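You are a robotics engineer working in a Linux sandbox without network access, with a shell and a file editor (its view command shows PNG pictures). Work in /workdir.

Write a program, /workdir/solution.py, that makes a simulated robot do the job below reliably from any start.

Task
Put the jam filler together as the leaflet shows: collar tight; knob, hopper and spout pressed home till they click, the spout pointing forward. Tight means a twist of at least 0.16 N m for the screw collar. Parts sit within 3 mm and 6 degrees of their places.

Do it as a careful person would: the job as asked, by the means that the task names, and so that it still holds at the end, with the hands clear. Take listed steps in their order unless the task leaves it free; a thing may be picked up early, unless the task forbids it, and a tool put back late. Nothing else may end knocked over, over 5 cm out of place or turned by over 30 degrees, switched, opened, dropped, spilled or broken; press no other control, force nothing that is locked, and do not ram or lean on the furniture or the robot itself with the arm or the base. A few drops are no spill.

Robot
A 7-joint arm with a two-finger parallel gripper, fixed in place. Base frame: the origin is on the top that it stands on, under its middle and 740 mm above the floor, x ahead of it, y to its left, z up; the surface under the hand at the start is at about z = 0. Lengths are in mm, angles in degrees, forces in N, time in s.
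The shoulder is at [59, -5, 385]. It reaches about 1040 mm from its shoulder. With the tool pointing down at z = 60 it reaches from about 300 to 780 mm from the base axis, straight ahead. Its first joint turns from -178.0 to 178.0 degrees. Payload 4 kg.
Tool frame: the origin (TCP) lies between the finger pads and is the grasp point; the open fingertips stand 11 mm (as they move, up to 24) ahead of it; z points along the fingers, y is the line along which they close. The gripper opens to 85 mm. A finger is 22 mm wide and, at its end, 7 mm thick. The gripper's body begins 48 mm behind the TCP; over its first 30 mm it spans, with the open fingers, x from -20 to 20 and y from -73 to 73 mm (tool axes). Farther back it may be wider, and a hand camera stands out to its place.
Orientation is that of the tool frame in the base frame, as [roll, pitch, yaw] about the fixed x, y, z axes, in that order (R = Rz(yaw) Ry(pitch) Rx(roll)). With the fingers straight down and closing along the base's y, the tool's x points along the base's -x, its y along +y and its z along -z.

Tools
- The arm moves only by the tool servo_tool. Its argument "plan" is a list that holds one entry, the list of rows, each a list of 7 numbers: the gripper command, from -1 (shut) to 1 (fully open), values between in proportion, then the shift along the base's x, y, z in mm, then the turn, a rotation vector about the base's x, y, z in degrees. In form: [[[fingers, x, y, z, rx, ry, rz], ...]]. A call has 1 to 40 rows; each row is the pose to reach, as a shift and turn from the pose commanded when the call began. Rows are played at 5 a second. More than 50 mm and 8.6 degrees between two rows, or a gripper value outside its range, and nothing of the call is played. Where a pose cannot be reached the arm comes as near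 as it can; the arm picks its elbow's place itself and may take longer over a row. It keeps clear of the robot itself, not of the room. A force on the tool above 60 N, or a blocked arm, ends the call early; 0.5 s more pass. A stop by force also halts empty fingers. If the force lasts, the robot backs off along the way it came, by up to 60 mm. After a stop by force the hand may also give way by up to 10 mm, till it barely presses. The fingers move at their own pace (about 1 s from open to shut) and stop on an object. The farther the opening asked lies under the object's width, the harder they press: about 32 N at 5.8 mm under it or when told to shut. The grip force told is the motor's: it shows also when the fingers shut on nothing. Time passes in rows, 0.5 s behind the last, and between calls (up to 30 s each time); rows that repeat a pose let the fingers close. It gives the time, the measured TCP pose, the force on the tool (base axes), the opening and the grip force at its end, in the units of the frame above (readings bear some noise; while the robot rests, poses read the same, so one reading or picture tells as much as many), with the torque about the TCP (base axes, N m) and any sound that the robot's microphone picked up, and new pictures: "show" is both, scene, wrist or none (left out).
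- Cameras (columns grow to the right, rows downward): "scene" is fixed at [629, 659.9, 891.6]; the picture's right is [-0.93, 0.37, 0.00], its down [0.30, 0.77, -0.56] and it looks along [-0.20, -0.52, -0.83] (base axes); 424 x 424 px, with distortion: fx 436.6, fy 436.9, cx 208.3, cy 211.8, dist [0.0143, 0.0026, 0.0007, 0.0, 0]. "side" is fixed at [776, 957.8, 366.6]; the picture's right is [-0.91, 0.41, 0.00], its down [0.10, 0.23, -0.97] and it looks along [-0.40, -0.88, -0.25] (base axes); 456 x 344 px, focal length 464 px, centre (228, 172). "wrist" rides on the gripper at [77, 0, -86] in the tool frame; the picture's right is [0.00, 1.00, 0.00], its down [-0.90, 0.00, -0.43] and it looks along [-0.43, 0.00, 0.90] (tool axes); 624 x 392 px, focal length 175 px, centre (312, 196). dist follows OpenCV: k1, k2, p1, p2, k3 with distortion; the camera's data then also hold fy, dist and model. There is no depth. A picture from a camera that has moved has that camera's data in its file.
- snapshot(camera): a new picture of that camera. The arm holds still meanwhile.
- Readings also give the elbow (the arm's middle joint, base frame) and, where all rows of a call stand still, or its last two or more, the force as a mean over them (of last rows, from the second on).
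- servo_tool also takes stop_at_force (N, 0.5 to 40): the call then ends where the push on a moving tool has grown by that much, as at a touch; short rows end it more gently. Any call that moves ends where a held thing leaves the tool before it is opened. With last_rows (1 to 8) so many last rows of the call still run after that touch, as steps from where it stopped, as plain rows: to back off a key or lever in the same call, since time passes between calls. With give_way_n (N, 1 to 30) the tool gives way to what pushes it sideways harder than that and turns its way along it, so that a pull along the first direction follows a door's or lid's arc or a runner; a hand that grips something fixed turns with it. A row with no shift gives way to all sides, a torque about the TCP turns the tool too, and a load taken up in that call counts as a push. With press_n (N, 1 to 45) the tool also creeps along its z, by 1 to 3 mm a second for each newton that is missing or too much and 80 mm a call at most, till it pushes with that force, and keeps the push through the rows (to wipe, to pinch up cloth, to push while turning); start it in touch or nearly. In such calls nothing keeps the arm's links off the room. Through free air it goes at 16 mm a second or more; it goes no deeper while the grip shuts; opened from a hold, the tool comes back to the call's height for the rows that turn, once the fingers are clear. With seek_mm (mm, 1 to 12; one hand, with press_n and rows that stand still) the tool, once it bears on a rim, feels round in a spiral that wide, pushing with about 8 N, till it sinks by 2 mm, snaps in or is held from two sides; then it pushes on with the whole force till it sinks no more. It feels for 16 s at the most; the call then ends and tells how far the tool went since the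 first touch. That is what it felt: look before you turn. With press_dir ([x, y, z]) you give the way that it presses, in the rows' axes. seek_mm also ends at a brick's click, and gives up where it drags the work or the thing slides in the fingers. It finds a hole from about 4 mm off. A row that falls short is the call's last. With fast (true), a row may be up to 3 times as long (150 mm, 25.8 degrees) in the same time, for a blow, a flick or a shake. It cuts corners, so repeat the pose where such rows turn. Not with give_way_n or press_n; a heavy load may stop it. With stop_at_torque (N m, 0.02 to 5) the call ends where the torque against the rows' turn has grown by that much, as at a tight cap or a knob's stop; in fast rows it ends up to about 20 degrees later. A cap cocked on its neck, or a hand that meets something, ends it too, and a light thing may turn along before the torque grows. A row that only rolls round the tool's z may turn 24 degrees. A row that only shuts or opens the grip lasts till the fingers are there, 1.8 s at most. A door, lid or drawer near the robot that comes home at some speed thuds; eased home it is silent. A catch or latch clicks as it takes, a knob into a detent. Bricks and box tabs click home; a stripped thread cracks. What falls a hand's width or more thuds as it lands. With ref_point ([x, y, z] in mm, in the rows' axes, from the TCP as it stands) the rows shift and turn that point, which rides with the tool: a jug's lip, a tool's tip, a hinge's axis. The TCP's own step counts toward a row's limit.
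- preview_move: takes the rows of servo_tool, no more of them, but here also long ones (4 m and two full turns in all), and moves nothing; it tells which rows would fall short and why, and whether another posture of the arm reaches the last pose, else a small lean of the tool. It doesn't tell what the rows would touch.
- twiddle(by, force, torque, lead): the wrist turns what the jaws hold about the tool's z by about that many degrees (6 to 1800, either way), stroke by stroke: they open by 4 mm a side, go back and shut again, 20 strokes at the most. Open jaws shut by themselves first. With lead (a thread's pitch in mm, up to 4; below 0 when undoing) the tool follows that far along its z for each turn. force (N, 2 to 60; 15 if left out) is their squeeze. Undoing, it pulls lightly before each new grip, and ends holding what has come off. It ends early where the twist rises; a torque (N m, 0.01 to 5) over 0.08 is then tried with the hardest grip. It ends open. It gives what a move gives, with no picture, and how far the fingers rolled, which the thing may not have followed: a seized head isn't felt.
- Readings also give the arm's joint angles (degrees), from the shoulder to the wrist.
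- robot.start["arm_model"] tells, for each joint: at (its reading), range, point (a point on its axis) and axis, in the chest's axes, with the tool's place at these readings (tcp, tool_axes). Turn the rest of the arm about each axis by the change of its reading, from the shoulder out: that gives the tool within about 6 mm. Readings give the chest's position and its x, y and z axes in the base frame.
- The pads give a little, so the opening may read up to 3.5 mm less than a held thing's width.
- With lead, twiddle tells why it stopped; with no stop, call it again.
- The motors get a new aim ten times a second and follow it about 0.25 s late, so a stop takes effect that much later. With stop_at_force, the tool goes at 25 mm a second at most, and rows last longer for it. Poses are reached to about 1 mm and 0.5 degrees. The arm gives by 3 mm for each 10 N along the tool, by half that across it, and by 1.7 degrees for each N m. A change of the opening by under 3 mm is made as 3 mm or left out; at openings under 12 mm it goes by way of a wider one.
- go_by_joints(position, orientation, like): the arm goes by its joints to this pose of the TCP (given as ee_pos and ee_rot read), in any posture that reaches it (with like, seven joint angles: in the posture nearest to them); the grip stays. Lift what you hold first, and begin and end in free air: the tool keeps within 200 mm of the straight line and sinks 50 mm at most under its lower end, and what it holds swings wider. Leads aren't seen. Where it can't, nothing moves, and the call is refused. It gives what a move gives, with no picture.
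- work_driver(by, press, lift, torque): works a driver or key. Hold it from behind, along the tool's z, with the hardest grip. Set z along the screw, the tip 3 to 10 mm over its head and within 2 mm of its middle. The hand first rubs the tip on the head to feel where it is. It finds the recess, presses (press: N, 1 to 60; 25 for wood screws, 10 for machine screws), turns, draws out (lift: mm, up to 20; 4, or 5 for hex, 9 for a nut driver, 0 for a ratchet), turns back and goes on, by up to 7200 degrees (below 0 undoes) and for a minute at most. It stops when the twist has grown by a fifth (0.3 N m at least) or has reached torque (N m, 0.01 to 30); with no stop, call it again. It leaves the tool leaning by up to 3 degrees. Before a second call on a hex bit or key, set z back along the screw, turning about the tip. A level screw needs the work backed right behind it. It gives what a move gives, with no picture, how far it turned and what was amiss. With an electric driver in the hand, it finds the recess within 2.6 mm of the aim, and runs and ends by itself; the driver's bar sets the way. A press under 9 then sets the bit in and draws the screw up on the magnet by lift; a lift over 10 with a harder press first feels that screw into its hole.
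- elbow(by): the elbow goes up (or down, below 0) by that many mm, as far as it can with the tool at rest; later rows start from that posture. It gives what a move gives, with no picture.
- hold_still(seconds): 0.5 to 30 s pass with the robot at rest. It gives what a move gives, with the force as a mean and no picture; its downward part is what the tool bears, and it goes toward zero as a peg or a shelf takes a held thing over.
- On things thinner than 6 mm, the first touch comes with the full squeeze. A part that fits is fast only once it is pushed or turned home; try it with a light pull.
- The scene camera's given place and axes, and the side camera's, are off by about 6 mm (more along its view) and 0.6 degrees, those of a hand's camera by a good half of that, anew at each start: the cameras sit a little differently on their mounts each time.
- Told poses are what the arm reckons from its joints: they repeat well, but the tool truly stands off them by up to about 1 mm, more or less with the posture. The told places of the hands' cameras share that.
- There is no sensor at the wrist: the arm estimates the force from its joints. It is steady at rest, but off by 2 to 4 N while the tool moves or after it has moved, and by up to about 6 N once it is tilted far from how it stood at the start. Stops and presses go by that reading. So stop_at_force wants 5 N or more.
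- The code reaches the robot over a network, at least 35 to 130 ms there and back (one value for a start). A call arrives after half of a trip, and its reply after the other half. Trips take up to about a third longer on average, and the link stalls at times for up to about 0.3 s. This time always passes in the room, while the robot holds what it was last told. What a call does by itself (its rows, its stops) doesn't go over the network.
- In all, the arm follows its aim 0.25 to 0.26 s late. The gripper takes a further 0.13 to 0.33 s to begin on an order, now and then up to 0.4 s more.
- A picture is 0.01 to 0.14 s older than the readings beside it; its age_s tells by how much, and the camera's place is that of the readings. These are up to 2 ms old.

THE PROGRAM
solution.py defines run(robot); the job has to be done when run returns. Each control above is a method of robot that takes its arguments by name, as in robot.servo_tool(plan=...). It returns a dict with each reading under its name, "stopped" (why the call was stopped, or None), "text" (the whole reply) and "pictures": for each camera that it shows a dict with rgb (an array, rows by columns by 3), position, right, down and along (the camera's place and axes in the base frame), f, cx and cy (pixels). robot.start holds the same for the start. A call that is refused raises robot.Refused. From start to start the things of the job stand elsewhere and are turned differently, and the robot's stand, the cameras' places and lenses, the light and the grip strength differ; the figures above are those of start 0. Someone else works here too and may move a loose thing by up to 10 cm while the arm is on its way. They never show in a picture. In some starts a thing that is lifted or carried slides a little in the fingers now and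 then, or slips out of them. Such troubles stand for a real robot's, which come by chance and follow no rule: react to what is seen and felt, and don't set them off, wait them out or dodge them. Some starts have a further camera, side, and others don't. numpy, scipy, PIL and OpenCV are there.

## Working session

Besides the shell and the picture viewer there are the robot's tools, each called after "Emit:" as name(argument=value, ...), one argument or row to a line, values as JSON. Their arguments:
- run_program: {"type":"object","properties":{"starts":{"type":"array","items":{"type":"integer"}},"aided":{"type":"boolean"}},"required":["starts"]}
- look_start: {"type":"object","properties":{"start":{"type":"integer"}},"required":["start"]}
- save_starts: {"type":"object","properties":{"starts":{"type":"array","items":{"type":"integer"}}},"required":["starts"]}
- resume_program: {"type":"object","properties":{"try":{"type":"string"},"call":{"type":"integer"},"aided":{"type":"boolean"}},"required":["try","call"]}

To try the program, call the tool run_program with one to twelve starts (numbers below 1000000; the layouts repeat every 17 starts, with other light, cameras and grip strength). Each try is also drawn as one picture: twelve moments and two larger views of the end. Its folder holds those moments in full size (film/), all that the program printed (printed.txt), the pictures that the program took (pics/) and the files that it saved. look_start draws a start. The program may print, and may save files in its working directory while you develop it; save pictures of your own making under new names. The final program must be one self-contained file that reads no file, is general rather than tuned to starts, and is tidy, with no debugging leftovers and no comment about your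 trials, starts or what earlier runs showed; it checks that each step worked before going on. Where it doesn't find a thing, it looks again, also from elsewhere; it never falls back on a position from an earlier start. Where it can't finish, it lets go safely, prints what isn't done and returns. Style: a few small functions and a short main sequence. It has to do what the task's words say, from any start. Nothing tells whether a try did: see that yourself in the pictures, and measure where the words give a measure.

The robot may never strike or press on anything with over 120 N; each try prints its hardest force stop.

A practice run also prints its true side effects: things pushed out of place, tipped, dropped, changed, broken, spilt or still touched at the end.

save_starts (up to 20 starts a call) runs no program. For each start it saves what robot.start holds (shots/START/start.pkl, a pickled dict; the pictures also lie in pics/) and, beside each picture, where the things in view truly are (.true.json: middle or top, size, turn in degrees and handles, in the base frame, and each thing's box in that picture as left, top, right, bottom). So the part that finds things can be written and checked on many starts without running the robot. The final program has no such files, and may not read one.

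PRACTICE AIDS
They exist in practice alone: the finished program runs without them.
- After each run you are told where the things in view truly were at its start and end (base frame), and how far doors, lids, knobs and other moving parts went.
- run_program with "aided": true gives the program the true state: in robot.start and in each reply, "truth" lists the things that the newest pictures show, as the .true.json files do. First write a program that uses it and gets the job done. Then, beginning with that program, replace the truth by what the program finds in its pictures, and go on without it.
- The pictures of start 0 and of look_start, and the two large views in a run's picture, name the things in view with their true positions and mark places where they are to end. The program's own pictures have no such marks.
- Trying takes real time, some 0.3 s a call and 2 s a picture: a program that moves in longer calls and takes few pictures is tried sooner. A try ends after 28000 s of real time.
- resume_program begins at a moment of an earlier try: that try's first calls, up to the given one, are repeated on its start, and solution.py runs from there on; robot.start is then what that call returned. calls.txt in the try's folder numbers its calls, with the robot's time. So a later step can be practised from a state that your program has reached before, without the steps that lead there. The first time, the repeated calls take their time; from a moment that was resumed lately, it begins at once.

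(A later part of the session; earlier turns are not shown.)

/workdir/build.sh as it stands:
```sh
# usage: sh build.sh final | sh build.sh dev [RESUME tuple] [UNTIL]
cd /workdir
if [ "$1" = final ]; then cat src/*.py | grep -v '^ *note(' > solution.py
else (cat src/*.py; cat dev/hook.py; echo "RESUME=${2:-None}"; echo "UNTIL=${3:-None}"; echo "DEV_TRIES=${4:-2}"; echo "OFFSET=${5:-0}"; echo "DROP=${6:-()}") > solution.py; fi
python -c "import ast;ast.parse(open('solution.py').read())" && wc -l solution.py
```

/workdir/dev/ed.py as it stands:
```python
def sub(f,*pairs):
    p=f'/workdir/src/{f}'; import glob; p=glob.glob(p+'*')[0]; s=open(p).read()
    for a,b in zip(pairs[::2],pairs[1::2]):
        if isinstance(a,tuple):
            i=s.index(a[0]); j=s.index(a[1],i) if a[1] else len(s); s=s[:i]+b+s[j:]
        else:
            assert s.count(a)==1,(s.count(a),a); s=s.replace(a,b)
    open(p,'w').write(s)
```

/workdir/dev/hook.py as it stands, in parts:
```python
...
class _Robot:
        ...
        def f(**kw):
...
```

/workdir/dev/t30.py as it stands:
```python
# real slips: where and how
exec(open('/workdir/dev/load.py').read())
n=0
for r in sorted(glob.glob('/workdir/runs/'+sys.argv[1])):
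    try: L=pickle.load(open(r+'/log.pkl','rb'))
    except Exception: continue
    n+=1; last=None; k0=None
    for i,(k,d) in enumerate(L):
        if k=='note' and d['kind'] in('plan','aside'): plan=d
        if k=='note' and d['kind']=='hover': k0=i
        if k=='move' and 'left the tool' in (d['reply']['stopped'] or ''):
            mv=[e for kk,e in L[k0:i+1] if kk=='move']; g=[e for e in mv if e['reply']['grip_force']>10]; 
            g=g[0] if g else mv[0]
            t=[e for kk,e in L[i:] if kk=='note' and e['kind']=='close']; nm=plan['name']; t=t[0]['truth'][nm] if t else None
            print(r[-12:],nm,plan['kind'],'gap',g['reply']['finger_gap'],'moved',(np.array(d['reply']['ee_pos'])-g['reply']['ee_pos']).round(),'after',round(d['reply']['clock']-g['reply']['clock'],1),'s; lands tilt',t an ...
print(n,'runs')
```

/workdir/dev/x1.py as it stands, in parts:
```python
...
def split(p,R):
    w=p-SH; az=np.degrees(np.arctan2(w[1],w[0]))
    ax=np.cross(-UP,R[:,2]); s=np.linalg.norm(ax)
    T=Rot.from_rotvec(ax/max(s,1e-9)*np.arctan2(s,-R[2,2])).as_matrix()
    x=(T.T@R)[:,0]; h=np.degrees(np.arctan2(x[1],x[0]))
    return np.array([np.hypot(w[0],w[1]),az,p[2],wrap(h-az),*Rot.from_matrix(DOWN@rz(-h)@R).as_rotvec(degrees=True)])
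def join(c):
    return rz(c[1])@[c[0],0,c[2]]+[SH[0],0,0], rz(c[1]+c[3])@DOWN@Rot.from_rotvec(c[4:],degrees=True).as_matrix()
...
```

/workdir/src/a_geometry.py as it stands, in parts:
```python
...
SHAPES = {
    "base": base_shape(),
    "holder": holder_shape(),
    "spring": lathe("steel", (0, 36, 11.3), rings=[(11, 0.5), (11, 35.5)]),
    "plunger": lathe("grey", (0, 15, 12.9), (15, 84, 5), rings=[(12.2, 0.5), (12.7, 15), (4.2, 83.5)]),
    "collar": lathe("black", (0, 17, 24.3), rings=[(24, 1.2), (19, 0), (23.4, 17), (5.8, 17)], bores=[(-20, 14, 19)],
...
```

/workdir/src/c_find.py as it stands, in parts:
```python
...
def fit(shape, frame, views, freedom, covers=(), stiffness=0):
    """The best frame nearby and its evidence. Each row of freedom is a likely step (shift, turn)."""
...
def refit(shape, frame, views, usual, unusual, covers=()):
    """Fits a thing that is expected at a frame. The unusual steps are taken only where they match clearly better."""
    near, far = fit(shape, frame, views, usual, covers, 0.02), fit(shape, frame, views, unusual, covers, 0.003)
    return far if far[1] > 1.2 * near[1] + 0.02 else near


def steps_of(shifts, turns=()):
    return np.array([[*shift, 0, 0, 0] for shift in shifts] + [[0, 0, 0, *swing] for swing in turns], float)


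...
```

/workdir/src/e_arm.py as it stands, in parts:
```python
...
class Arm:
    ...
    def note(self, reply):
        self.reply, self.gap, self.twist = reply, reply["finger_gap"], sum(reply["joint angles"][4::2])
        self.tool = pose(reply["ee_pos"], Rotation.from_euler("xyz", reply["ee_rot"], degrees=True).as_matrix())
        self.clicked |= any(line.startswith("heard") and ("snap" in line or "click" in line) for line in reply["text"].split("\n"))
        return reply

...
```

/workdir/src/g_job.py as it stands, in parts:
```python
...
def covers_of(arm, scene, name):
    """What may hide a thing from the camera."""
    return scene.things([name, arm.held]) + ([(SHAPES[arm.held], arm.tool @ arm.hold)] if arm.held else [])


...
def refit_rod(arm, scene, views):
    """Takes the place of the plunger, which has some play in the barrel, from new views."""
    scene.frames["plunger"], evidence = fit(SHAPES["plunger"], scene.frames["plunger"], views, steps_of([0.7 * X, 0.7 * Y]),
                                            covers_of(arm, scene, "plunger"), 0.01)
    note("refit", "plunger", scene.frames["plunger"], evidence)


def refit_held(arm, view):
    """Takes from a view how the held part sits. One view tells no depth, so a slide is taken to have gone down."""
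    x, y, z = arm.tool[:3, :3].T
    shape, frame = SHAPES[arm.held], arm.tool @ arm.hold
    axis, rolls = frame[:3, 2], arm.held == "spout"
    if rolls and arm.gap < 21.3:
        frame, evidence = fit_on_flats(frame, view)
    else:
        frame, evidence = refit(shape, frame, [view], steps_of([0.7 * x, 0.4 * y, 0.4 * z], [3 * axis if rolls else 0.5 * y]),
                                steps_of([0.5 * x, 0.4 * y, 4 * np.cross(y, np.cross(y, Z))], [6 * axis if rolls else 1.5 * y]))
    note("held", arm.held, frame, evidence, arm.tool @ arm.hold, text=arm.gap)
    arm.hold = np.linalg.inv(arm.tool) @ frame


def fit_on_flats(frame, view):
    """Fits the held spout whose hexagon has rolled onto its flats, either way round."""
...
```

```bash
cd /workdir && grep -v "refit\|held\|twiddle" runs/030_start33/trace.txt | cut -c1-170 | head -120
```

```text
--- 0 survey base
 15  63s survey base 0.35 err [ 2.3  0.7 -0.5] tilt 0/0 yaw 0.2 
 15  92s survey holder 0.25 err [ 1.9  0.8 -0.5] tilt 0/0 
 15 116s survey hopper 0.47 err [1.8 1.1 0. ] tilt 0/0 
 15 132s survey lid 0.43 err [1.4 0.6 0. ] tilt 0/0 
 15 148s survey collar 0.52 err [ 1.7  0.7 -0.5] tilt 0/0 
 15 167s survey knob 0.52 err [2.4 0.1 0. ] tilt 0/0 
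 15 182s survey ball 0.48 err [2.5 0.7 0. ] tilt 0/0 
 15 203s survey plunger 0.32 err [2.1 0.9 0. ] tilt 0/0 
 15 322s survey spout 0.22 err [2.3 1.3 1.9] tilt 85/90 yaw 43.6 
 15 335s survey spring 0.15 err [2.5 1.7 0. ] tilt 0/0 
--- 23 lay_out spout
 29 449s close spout 0.18 err [2.6 0.8 1.7] tilt 91/90 yaw -5.4 
--- 29 install spring
 33 486s close spring 0.27 err [2.6 0.9 0. ] tilt 0/0 
 33 492s plan spring 3.16  tilt 0 width 22.7 rank 0.0
 36 498s hover spring 0.29 err [2.9 0.2 0. ] tilt 0/0 d [ 0.2 -0.7  0. ] 
 53 529s lower spring -6.36  False [-0.2  0.3] [0.1, 0.5, 1.4]
 57 542s seated spring 0.29 err [1.5 2.6 0.3] tilt 0/0 d [-0.3  1.9  0. ] paint 0.00
--- 57 install plunger
 61 559s close plunger 0.37 err [1.6 0.7 0. ] tilt 0/0 
 61 567s plan plunger 2.83  tilt 0 width 10 rank 0.0
 64 574s hover plunger 0.39 err [2.1 1.  0. ] tilt 0/0 d [0.5 0.2 0. ] 
 81 612s lower plunger -0.48  False [-0.7 -0.2] [0.3, -0.8, 3.8]
 87 635s seated plunger 0.29 err [1.8 0.6 0.5] tilt 0/0 d [-0.1 -0.2  0.3] paint 0.95
--- 87 install collar
 91 650s close collar 0.53 err [ 1.4  0.9 -0.5] tilt 0/0 
 91 655s plan collar 7.20  tilt 0 width 48.8 rank 0.5
 94 660s hover collar 0.55 err [ 1.1  1.1 -0.5] tilt 0/0 d [-0.3  0.2  0. ] 
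111 696s lower collar 0.04  True [ 0.1 -0.7] [-0.9, 0.3, 1.0]
117 712s seated collar 0.49 err [ 1.9  0.3 -0.2] tilt 0/0 d [-0.1 -0.5  0.5] paint 0.95
137 842s seated collar 0.45 err [ 1.8  0.4 -0.1] tilt 0/0 d [-0.2 -0.6 -0.5] paint 0.95
--- 137 install knob
141 850s close knob 0.49 err [1.7 0.7 0. ] tilt 0/0 
141 852s plan knob 3.38  tilt 0 width 38 rank 0.0
144 856s hover knob 0.54 err [1.7 0.5 0. ] tilt 0/0 d [-0.  -0.2  0. ] 
160 881s lower knob 0.68  False [ 0.4 -0.3] [0.2, -0.1, 6.4]
166 892s seated knob 0.45 err [ 1.   1.3 -0.3] tilt 0/0 d [-0.6  0.1  0.2] paint 0.95
175      * ['heard: snap'] None [346.1, 532.3, 204.9] 0.0
175 908s push knob 24.00  True [-2.6, -3.6, 23.9] [-1.3  1.1 -8.5]
180 918s seated knob 0.45 err [ 1.9  0.8 -0. ] tilt 0/0 d [ 0.  -0.5 -0.5] paint 0.95
--- 180 install spout
186 944s close spout 0.17 err [ 2.2  0.8 -1.3] tilt 89/90 yaw 5.0 
spout: the spout can't be got at where it lies
194 1026s close spout 0.17 err [ 2.1  0.5 -1. ] tilt 88/90 yaw 9.3 
194 1028s plan spout 19.05  tilt 53 width 23 rank 6.999999999999999
197 1041s hover spout 0.31 err [ 1.7  0.  -1. ] tilt 88/90 yaw 9.4 d [-0.4 -0.4  0. ] 
215 1081s lower spout 5.20  True [-1.3 -0. ] [0.3, -1.6, -2.3]
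220 1089s lower spout -4.80  False [-1.5  0.6] [-0.3, 0.7, -1.8]
226 1109s seated spout 0.39 err [ 1.8  0.3 -0. ] tilt 3/4 yaw 0.6 d [-0.8 -0.8  0.4] paint 0.64
226 1109s turn spout 6.37  3 of 3
242 1150s seated spout 0.36 err [ 0.7  0.1 -0.9] tilt 3/4 yaw 0.6 d [-1.1 -0.3 -0.3] paint 0.58
248      * ['heard: snap'] None [342.7, 482.8, 121.9] 0.0
248 1164s push spout 24.00  True [-1.5, -5.6, 21.2] [ -1.8   5.1 -12.5]
253 1187s seated spout 0.36 err [ 0.7 -0.2 -1.7] tilt 2/0 yaw 1.5 d [ 0.1 -0.3 -1.1] paint 0.69
--- 253 install ball
257 1204s close ball 0.50 err [2.  0.8 0. ] tilt 0/0 
257 1207s plan ball 5.80  tilt 0 width 18 rank 0.5
260 1214s hover ball 0.52 err [1.6 0.5 0. ] tilt 0/0 d [-0.4 -0.3  0. ] 
274 1243s lower ball -5.41  False [-0.3  0.2] [-0.8, -0.6, 0.6]
278 1253s seated ball 0.53 err [2.6 0.3 0.7] tilt 0/17 d [ 1.1 -0.5  0.1] paint 0.91
--- 278 install hopper
282 1268s close hopper 0.46 err [1.6 0.5 0. ] tilt 0/0 
282 1290s aside hopper 12.44  width 5 rank 0.5 z 0.6
285 1310s hover hopper 0.52 err [ 1.3 -0.   0. ] tilt 0/0 d [-0.4 -0.5  0. ] 
302 1362s close hopper 0.42 err [2.2 0.1 0. ] tilt 0/0 
302 1365s plan hopper 3.24  tilt 0 width 5 rank 0.0
305 1374s hover hopper 0.48 err [2.1 0.2 0. ] tilt 0/0 d [-0.1  0.1  0. ] 
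322 1411s lower hopper -0.93  False [-0.6 -0.7] [-1.1, 0.0, 1.6]
328 1428s seated hopper 0.49 err [2.4 0.4 0.2] tilt 0/0 d [ 0.6 -0.6  0.6] paint 0.95
337      * ['heard: snap'] None [350.4, 613.9, 110.9] 0.0
337 1451s push hopper 24.00  True [-4.1, -5.4, 25.1] [-3.   1.5 -9.2]
342 1468s seated hopper 0.51 err [2.  0.2 0.1] tilt 0/0 d [ 0.3 -0.8 -0.5] paint 0.95
--- 342 install lid
346 1483s close lid 0.39 err [1.1 0.5 0. ] tilt 0/0 
346 1484s plan lid 3.26  tilt 0 width 23.7 rank 0.0
349 1493s hover lid 0.43 err [1.5 1.  0. ] tilt 0/0 d [0.5 0.5 0. ] 
366 1523s lower lid -0.49  False [-0.2  0.1] [0.6, 0.5, 0.9]
372 1537s seated lid 0.41 err [ 1.8  1.2 -0.2] tilt 0/0 d [-0.1 -0.  -0.7] paint 0.95
The jam filler is put together.
```

```bash
cd /workdir && for s in 20 17 31 32 33 27 46 39; do echo == $s; grep "seated spout\|turn spout\|push spout\|plan spout\|aside spout" runs/030_start$s/trace.txt | cut -c1-170; done
```

```text
== 20
 29 584s aside spout 33.97  width 14 rank 5.0 z 0.2
210 1121s plan spout 14.72  tilt 53 width 23 rank 3.6000000000000005
236 1197s seated spout 0.34 err [-0.5  0.5 -2. ] tilt 4/3 yaw -0.5 d [-0.2  1.  -0.9] paint 0.54
236 1197s turn spout -7.94  3 of 3
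254 1239s seated spout 0.39 err [-0.7  0.8 -0.6] tilt 3/4 yaw 1.1 d [-0.3  1.1 -0.6] paint 0.57
254 1239s turn spout 0.00  2 of 2
272 1279s seated spout 0.37 err [-0.7  0.8 -0.4] tilt 2/4 yaw 0.4 d [-0.2  1.  -0.4] paint 0.51
281 1297s push spout 24.00  True [0.3, 3.1, 22.3] [ -0.4   4.3 -12.8]
286 1316s seated spout 0.33 err [-1.2  1.4 -0.6] tilt 2/0 yaw 1.3 d [-0.6  0.5 -0.5] paint 0.69
== 17
 29 623s aside spout 22.53  width 14 rank 2.5 z 0.0
197 1112s plan spout 16.58  tilt 53 width 23 rank 5.4
224 1187s seated spout 0.38 err [-1.2 -0.9 -0.8] tilt 2/4 yaw 0.2 d [-0.6  0.6  0.2] paint 0.63
233 1205s push spout 24.00  True [-2.1, 1.0, 21.4] [ -1.    4.4 -12.1]
238 1225s seated spout 0.35 err [-1.3 -1.  -0.9] tilt 1/0 yaw 0.7 d [ 0.4 -0.4  0.2] paint 0.66
== 31
 29 565s aside spout 29.97  width 23 rank 3.4 z 0.1
199 1072s plan spout 23.02  tilt 53 width 23 rank 5.4
225 1141s seated spout 0.37 err [ 0.7 -0.5  1.1] tilt 1/4 yaw 0.6 d [-0.8  0.2  1.6] paint 0.67
225 1142s turn spout -4.48  2 of 2
243 1188s seated spout 0.36 err [ 1.  -0.6  0.7] tilt 2/4 yaw 0.7 d [-0.2 -0.8  1.3] paint 0.60
252 1209s push spout 24.00  True [-2.7, -1.9, 22.3] [ -0.7   2.9 -12.1]
257 1229s seated spout 0.37 err [ 0.3 -0.9 -1.1] tilt 1/0 yaw 0.2 d [-0.1  0.3 -0.7] paint 0.57
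== 32
 29 608s aside spout 21.95  width 23 rank 1.4000000000000004 z -0.0
194 1115s plan spout 13.32  tilt 38 width 23 rank 1.4000000000000004
290 1294s seated spout 0.36 err [ 1.8  1.1 -1.2] tilt 3/4 yaw -1.1 d [ 0.5  1.1 -0.9] paint 0.71
290 1294s turn spout -27.01  7 of 7
307 1336s seated spout 0.37 err [-0.6  1.1 -1.7] tilt 3/4 yaw 0.8 d [-0.1  1.  -1.1] paint 0.56
316 1355s push spout 24.00  True [-6.0, 2.2, 24.7] [ -1.6   5.7 -12. ]
321 1371s seated spout 0.35 err [-1.5  0.4 -0.1] tilt 3/0 yaw 1.9 d [-1.2 -0.4  0.4] paint 0.68
== 33
194 1028s plan spout 19.05  tilt 53 width 23 rank 6.999999999999999
226 1109s seated spout 0.39 err [ 1.8  0.3 -0. ] tilt 3/4 yaw 0.6 d [-0.8 -0.8  0.4] paint 0.64
226 1109s turn spout 6.37  3 of 3
242 1150s seated spout 0.36 err [ 0.7  0.1 -0.9] tilt 3/4 yaw 0.6 d [-1.1 -0.3 -0.3] paint 0.58
248 1164s push spout 24.00  True [-1.5, -5.6, 21.2] [ -1.8   5.1 -12.5]
253 1187s seated spout 0.36 err [ 0.7 -0.2 -1.7] tilt 2/0 yaw 1.5 d [ 0.1 -0.3 -1.1] paint 0.69
== 27
207 1240s aside spout 19.22  width 23 rank 1.1999999999999997 z 0.4
228 1319s plan spout 16.49  tilt 53 width 23 rank 5.4
254 1414s plan spout 17.50  tilt 53 width 23 rank 5.4
282 1492s seated spout 0.33 err [ 0.8  0.6 -1.5] tilt 1/4 yaw 1.5 d [-0.5  0.4 -1. ] paint 0.55
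282 1493s turn spout 2.52  2 of 2
300 1533s seated spout 0.27 err [ 0.4  1.4 -1.8] tilt 2/4 yaw 2.2 d [-0.6  1.  -1.4] paint 0.47
309 1554s push spout 24.00  True [-6.3, -2.9, 23.8] [ -0.9   4.1 -10.8]
314 1569s seated spout 0.33 err [ 0.   1.  -0.7] tilt 3/0 yaw 1.1 d [-1.2 -1.1 -0.3] paint 0.63
== 46
 29 526s aside spout 24.85  width 14 rank 4.0 z 0.0
218 1237s push spout -46.56  [-75.  28.   0.] (2, 45, 0, 90, 15)
231 1337s aside spout 31.07  width 58 rank 7.0 z 0.3
250 1419s plan spout 13.20  tilt 38 width 23 rank 2.7999999999999994
288 1508s seated spout 0.31 err [-2.1  1.3 -2.9] tilt 3/2 yaw -0.6 d [-0.5  0.8 -1.1] paint 0.48
297 1527s push spout 24.00  False [-3.3, -5.4, 23.2] [-3.   2.5 -7. ]
298 1530s push spout 26.00  True [-1.9, -3.8, 25.7] [-2.   5.4 -9.7]
303 1543s seated spout 0.30 err [-2.6  1.  -0.2] tilt 2/0 yaw 1.4 d [ 0.1 -0.3  0.5] paint 0.54
== 39
 29 634s aside spout 26.84  width 14 rank 2.5 z 0.1
199 1175s plan spout 17.08  tilt 38 width 23 rank 1.4000000000000004
233 1263s seated spout 0.31 err [-0.9 -2.3 -0.6] tilt 3/4 yaw -0.4 d [ 0.3 -1.3  0.4] paint 0.67
233 1263s turn spout 4.63  2 of 2
251 1308s seated spout 0.31 err [-1.6 -1.  -1.5] tilt 2/4 yaw 0.4 d [-0.2 -0.8 -0.6] paint 0.53
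260 1328s push spout 24.00  True [-5.7, -0.9, 22.7] [  1.9   1.3 -10.2]
265 1347s seated spout 0.29 err [-0.1 -1.8 -0.8] tilt 2/0 yaw 0.2 d [0.4 0.3 0. ] paint 0.68
```

```bash
cd /workdir && cat > dev/t33.py <<'E'
import pickle,glob,sys,numpy as np
w=lambda a:(a+180)%360-180
for d in sorted(glob.glob(sys.argv[1])):
    try: log=pickle.load(open(d+'/log.pkl','rb'))
    except Exception as e: continue
    out=[]
    for k,n in log:
        if k=='note' and n['name']=='spout' and n['kind'] in('seated',):
            t=n['truth']; b=n['frames']['base']; f=n['frame']
            est=w(np.degrees(np.arctan2(f[1,0],f[0,0])-np.arctan2(b[1,0],b[0,0])))
            out.append(f"{n['kind'][:4]} true {w(t['spout']['yaw']-t['base']['yaw']):.0f} est {est:.1f} z {t['spout']['centre'][2]:.0f} tilt {t['spout']['tilt']}")
    print(d[5:],' | '.join(out[-3:]))
E
python dev/t33.py 'runs/02[5-9]*'; python dev/t33.py 'runs/030*'
```

```text
025_start0 
025_start10 seat true 1 est 0.8 z 75 tilt 2 | seat true 1 est 2.0 z 74 tilt 0
025_start11 seat true 5 est 5.2 z 74 tilt 3 | seat true -3 est -1.9 z 74 tilt 4 | seat true -2 est -1.4 z 74 tilt 0
025_start14 seat true -8 est -7.5 z 74 tilt 4 | seat true -1 est -1.8 z 74 tilt 4 | seat true 0 est -0.4 z 74 tilt 0
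025_start16 
025_start2 
025_start6 seat true -7 est -6.7 z 74 tilt 4 | seat true -1 est -0.1 z 74 tilt 4 | seat true 0 est 0.2 z 74 tilt 0
025_start8 seat true 4 est 2.9 z 74 tilt 4 | seat true -2 est 0.2 z 74 tilt 4 | seat true -3 est -2.6 z 74 tilt 0
027_start0 seat true 0 est 0.1 z 75 tilt 1 | seat true 1 est 1.8 z 74 tilt 0
027_start13 seat true 123 est 125.0 z 74 tilt 4 | seat true 1 est 0.8 z 74 tilt 4 | seat true 1 est 2.4 z 74 tilt 0
027_start16 seat true -6 est -5.4 z 74 tilt 3 | seat true 2 est 2.9 z 74 tilt 4 | seat true 2 est 3.4 z 74 tilt 0
027_start18 seat true 42 est 43.2 z 74 tilt 4 | seat true 0 est 1.3 z 74 tilt 4 | seat true 0 est 1.2 z 74 tilt 0
027_start2 seat true 1 est 0.6 z 74 tilt 4 | seat true 2 est 2.4 z 74 tilt 0
027_start20 seat true 2 est 1.6 z 74 tilt 4 | seat true 3 est 4.3 z 74 tilt 0
027_start21 seat true 21 est 22.2 z 75 tilt 3 | seat true -2 est -0.4 z 74 tilt 3 | seat true -2 est -0.8 z 74 tilt 0
027_start22 seat true -3 est -2.7 z 74 tilt 4 | seat true 1 est 1.1 z 74 tilt 4 | seat true -1 est -1.2 z 74 tilt 0
028_start13 seat true 76 est 77.4 z 74 tilt 4 | seat true 2 est 2.8 z 74 tilt 4 | seat true 3 est 3.9 z 74 tilt 0
028_start18 seat true 32 est 31.2 z 74 tilt 4 | seat true 1 est 1.9 z 74 tilt 4 | seat true 0 est 0.7 z 74 tilt 0
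028_start20 seat true -30 est -29.9 z 74 tilt 4
028_start24 seat true -1 est 1.0 z 75 tilt 3 | seat true 0 est 1.3 z 74 tilt 0
028_start26 seat true -1 est -0.8 z 75 tilt 2 | seat true -1 est -1.8 z 74 tilt 0
028_start29 seat true -3 est -1.3 z 74 tilt 4 | seat true -2 est -0.2 z 74 tilt 0
029_start19 seat true 2 est 2.6 z 75 tilt 3 | seat true -2 est -1.9 z 74 tilt 4 | seat true -4 est -2.5 z 74 tilt 0
029_start23 seat true 25 est 26.0 z 74 tilt 4 | seat true -1 est -0.8 z 74 tilt 4 | seat true 0 est 0.3 z 74 tilt 0
029_start25 seat true -4 est -2.7 z 74 tilt 4 | seat true -1 est 1.9 z 74 tilt 4 | seat true 1 est 1.0 z 74 tilt 0
029_start28 seat true 0 est -1.7 z 74 tilt 4 | seat true 0 est 1.7 z 74 tilt 0
030_start17 seat true 0 est 0.0 z 74 tilt 4 | seat true -1 est -0.5 z 74 tilt 0
030_start20 seat true 2 est 2.7 z 74 tilt 4 | seat true -3 est -3.0 z 74 tilt 4 | seat true -3 est -2.1 z 74 tilt 0
030_start27 seat true 1 est 2.5 z 74 tilt 4 | seat true -3 est -0.8 z 74 tilt 4 | seat true -3 est -1.9 z 74 tilt 0
030_start31 seat true -5 est -4.5 z 74 tilt 4 | seat true 0 est 0.6 z 74 tilt 4 | seat true 1 est 1.1 z 74 tilt 0
030_start32 seat true -26 est -27.0 z 74 tilt 4 | seat true 1 est 1.9 z 74 tilt 4 | seat true 1 est 2.9 z 74 tilt 0
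030_start33 seat true 6 est 6.4 z 74 tilt 4 | seat true -2 est -1.6 z 74 tilt 4 | seat true -2 est -0.8 z 74 tilt 0
030_start39 seat true 5 est 4.6 z 74 tilt 4 | seat true -1 est -0.6 z 74 tilt 4 | seat true -4 est -3.8 z 74 tilt 0
030_start46 seat true 1 est 0.7 z 75 tilt 2 | seat true 1 est 2.7 z 74 tilt 0
```

```bash
cd /workdir && sh build.sh final && python - <<'E'
import ast,re,collections
src=open('solution.py').read(); t=ast.parse(src)
names=collections.Counter(n.id for n in ast.walk(t) if isinstance(n,ast.Name) and isinstance(n.ctx,ast.Load))
attrs=collections.Counter(n.attr for n in ast.walk(t) if isinstance(n,ast.Attribute) and isinstance(n.ctx,ast.Load))
for n in t.body:
    if isinstance(n,(ast.Import,ast.ImportFrom)):
        for a in n.names:
            if not names[a.asname or a.name]: print('unused import',a.name)
    if isinstance(n,(ast.FunctionDef,ast.ClassDef)) and not names[n.name]: print('unused def',n.name)
    if isinstance(n,ast.Assign):
        for x in ast.walk(n.targets[0]):
            if isinstance(x,ast.Name) and not names[x.id]: print('unused const',x.id)
for f in ast.walk(t):
    if isinstance(f,ast.ClassDef):
        for m in f.body:
            if isinstance(m,ast.FunctionDef) and not attrs[m.name] and not m.name.startswith('__'): print('unused method',m.name)
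    if isinstance(f,ast.FunctionDef):
        st={n.id for n in ast.walk(f) if isinstance(n,ast.Name) and isinstance(n.ctx,ast.Store)}|{a.arg for a in f.args.args}
        ld={n.id for n in ast.walk(f) if isinstance(n,ast.Name) and isinstance(n.ctx,ast.Load)}
        if st-ld-{'_'}: print(f.name,'unused',st-ld-{'_'})
        if f.end_lineno-f.lineno>24: print('long',f.name,f.end_lineno-f.lineno)
for n in ast.walk(t):
    if isinstance(n,ast.Attribute) and isinstance(n.ctx,ast.Store) and not attrs[n.attr]: print('unused attr',n.attr)
print(max(map(len,src.split('\n'))), sum(len(l)>140 for l in src.split('\n')))
E
grep -n "note(" solution.py
```

```text
1582 solution.py
refit_rod unused {'evidence'}
refit_held unused {'evidence'}
long push_clear 27
143 3
792:        self.note(robot.start)
794:    def note(self, reply):
806:            self.note(self.robot.servo_tool(plan=[np.round(rows, 3).tolist()], **options))
1460:        reply = arm.note(arm.robot.twiddle(by=600 * way, force=30, torque=0.3 if way > 0 else 0.6, lead=3 * way))
```

```bash
cd /workdir && python - <<'E'
exec(open('/workdir/dev/ed.py').read())
sub('g_','''    scene.frames["plunger"], evidence = fit(SHAPES["plunger"], scene.frames["plunger"], views, steps_of([0.7 * X, 0.7 * Y]),
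                                            covers_of(arm, scene, "plunger"), 0.01)
    note("refit", "plunger", scene.frames["plunger"], evidence)
''','''    scene.frames["plunger"], _ = fit(SHAPES["plunger"], scene.frames["plunger"], views, steps_of([0.7 * X, 0.7 * Y]),
                                     covers_of(arm, scene, "plunger"), 0.01)
    note("refit", "plunger", scene.frames["plunger"], _)
''',
'''        frame, evidence = fit_on_flats(frame, view)
    else:
        frame, evidence = refit(shape, frame, [view], steps_of([0.7 * x, 0.4 * y, 0.4 * z], [3 * axis if rolls else 0.5 * y]),
                                steps_of([0.5 * x, 0.4 * y, 4 * np.cross(y, np.cross(y, Z))], [6 * axis if rolls else 1.5 * y]))
    note("held", arm.held, frame, evidence, arm.tool @ arm.hold, text=arm.gap)
''','''        frame, _ = fit_on_flats(frame, view)
    else:
        frame, _ = refit(shape, frame, [view], steps_of([0.7 * x, 0.4 * y, 0.4 * z], [3 * axis if rolls else 0.5 * y]),
                         steps_of([0.5 * x, 0.4 * y, 4 * np.cross(y, np.cross(y, Z))], [6 * axis if rolls else 1.5 * y]))
    note("held", arm.held, frame, _, arm.tool @ arm.hold, text=arm.gap)
''')
E
python dev/t30.py 'runs/02[5-8]*' | cut -c1-200; python dev/t30.py 'runs/030*' | cut -c1-200; sh build.sh dev None None 10
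```

```text
0 runs
0 runs
1679 solution.py
```

```bash
cd /workdir && sed -n '/install spout/,/install ball/p' runs/030_start32/trace.txt | cut -c1-150 | head -60; sed -n '/install spout/,/install ball/p' runs/030_start46/trace.txt | cut -c1-150 | head -50
```

```text
--- 188 install spout
194 1109s close spout 0.19 err [-0.8 -0.7  1.9] tilt 93/90 yaw -21.2 
194 1115s plan spout 13.32  tilt 38 width 23 rank 1.4000000000000004
197 1130s hover spout 0.31 err [0.8 8.1 1.9] tilt 93/90 yaw -20.0 d [1.6 8.8 0. ] 
207 1151s held spout 0.28 err [-2.4  0.7 -1.9] tilt 0/5 yaw 1.8 d [ 1.4 -0.1 -0.1] 22.4
207 1153s refit base 0.30 err [ 1.1  0.6 -0.1] tilt 0/0 yaw -0.0 sight 0.38
209 1156s held spout 0.27 err [-2.5 -0.  -2. ] tilt 0/5 yaw 1.4 d [ 0.   0.  -0.1] 22.4
209 1157s refit base 0.23 err [ 0.8  0.4 -0.1] tilt 0/0 yaw -0.0 sight 0.37
214 1165s lower spout 7.73  True [-0.3  0.4] [-1.6, 0.7, -2.1]
219 1172s lower spout 6.83  True [-1.  -0.5] [-3.0, -0.7, -0.5]
223 1178s lower spout 7.53  True [-0.2 -0.2] [-1.6, -0.2, -0.1]
228 1185s lower spout 5.43  True [-1.1  0.2] [-1.0, 2.4, -0.8]
233 1192s lower spout 7.73  True [-0.4  0.2] [-1.9, 3.6, -0.5]
238 1200s lower spout 7.53  True [-0.2 -0.4] [-1.3, 1.8, 0.3]
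243 1207s lower spout 7.53  True [-0.4  0. ] [0.2, -0.1, -0.8]
248 1214s lower spout 7.63  True [-0.2 -0.2] [0.5, 1.4, -0.5]
253 1221s lower spout 7.83  True [ 0.3 -0.3] [0.1, 1.7, 0.1]
256 1228s held spout 0.24 err [-2.6  0.3 -2.6] tilt 0/6 yaw 2.3 d [ 1.1 -0.3 -0.2] 22.1
256 1231s refit base 0.31 err [ 0.8  0.2 -0. ] tilt 0/0 yaw -0.1 sight 0.38
258 1235s held spout 0.28 err [-2.4  1.3 -2.7] tilt 0/6 yaw 1.2 d [ 0.  -0.1 -0.1] 22.1
258 1237s refit base 0.24 err [0.9 0.1 0.1] tilt 0/0 yaw -0.1 sight 0.36
263 1245s lower spout 7.21  True [0.  0.6] [-2.8, 1.5, -0.5]
268 1253s lower spout 6.61  True [-0.9 -0.6] [-2.2, 1.3, -1.0]
273 1260s lower spout 6.91  True [-0.3 -0.3] [-1.7, 1.9, 0.1]
278 1268s lower spout 7.21  True [-0.   0.2] [0.3, -1.7, 2.0]
281 1272s lower spout 6.71  True [ 0.7 -0.1] [1.0, 0.3, 0.2]
284 1278s lower spout 3.11  True [-0.9  0.2] [-0.3, 0.8, -1.5]
290 1293s refit base 0.40 err [0.8 0.6 0.1] tilt 0/0 yaw -0.1 sight 0.70
290 1294s seated spout 0.36 err [ 1.8  1.1 -1.2] tilt 3/4 yaw -1.1 d [ 0.5  1.1 -0.9] paint 0.71
290 1294s turn spout -27.01  7 of 7
293 1302s refit base 0.33 err [ 0.4  0.6 -0. ] tilt 0/0 yaw -0.1 sight 0.53
307 1335s refit base 0.40 err [ 0.6  1.  -0. ] tilt 0/0 yaw -0.1 sight 1.10
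307 1336s seated spout 0.37 err [-0.6  1.1 -1.7] tilt 3/4 yaw 0.8 d [-0.1  1.  -1.1] paint 0.56
310 1344s refit base 0.40 err [0.9 0.8 0.1] tilt 0/0 yaw -0.1 sight 0.49
316      * ['heard: snap'] None [552.5, -286.0, 122.5] 0.0
316 1355s push spout 24.00  True [-6.0, 2.2, 24.7] [ -1.6   5.7 -12. ]
321 1370s refit base 0.40 err [0.7 0.8 0.1] tilt 0/0 yaw -0.1 sight 0.68
321 1371s seated spout 0.35 err [-1.5  0.4 -0.1] tilt 3/0 yaw 1.9 d [-1.2 -0.4  0.4] paint 0.68
--- 321 install ball
--- 212 install spout
218 1192s close spout 0.25 err [-4.1  2.1  0.3] tilt 83/81 yaw 1.5 
218 1237s push spout -46.56  [-75.  28.   0.] (2, 45, 0, 90, 15)
231 1302s close spout 0.18 err [-2.2  2.3  0.7] tilt 91/90 yaw -8.9 
231 1337s aside spout 31.07  width 58 rank 7.0 z 0.3
234 1360s hover spout 0.28 err [-2.2  3.   0.7] tilt 91/90 yaw -7.9 d [0.  0.7 0. ] 
250 1414s close spout 0.19 err [-2.2  0.6  1.4] tilt 89/90 yaw 4.1 
250 1419s plan spout 13.20  tilt 38 width 23 rank 2.7999999999999994
253 1435s hover spout 0.33 err [-6.4  2.   1.4] tilt 89/90 yaw 6.2 d [-4.2  1.4  0. ] 
260 1453s held spout 0.21 err [-0.9  0.2  2.2] tilt 0/1 yaw -2.7 d [-0.2  0.5  0.1] 22.9
260 1456s refit base 0.29 err [-1.1  1.1 -0.2] tilt 0/0 yaw -0.3 sight 0.37
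262 1459s held spout 0.21 err [-0.9  0.9  2.5] tilt 0/1 yaw -2.5 d [-0.1  0.5  0.2] 22.9
262 1460s refit base 0.26 err [-1.1  1.3 -0.2] tilt 0/0 yaw -0.3 sight 0.35
267 1469s lower spout 10.79  True [ 0.8 -0.3] [0.2, 0.4, 0.9]
272 1475s lower spout 10.49  True [0.4 0.2] [0.2, -0.9, -0.6]
277 1482s lower spout 12.19  True [ 0.4 -0.3] [0.2, -0.5, 0.2]
282 1492s lower spout -2.51  False [0.2 1.2] [1.2, -0.7, 6.2]
288 1508s refit base 0.40 err [-1.   1.4 -0.3] tilt 0/0 yaw -0.3 sight 0.88
288 1508s seated spout 0.31 err [-2.1  1.3 -2.9] tilt 3/2 yaw -0.6 d [-0.5  0.8 -1.1] paint 0.48
291 1515s refit base 0.43 err [-1.1  1.1 -0.3] tilt 0/0 yaw -0.3 sight 0.49
297 1527s push spout 24.00  False [-3.3, -5.4, 23.2] [-3.   2.5 -7. ]
298      * ['heard: snap'] None [300.7, 552.2, 124.4] 0.0
298 1530s push spout 26.00  True [-1.9, -3.8, 25.7] [-2.   5.4 -9.7]
303 1543s refit base 0.38 err [-1.1  1.1 -0.2] tilt 0/0 yaw -0.3 sight 0.70
303 1543s seated spout 0.30 err [-2.6  1.  -0.2] tilt 2/0 yaw 1.4 d [ 0.1 -0.3  0.5] paint 0.54
--- 303 install ball
```

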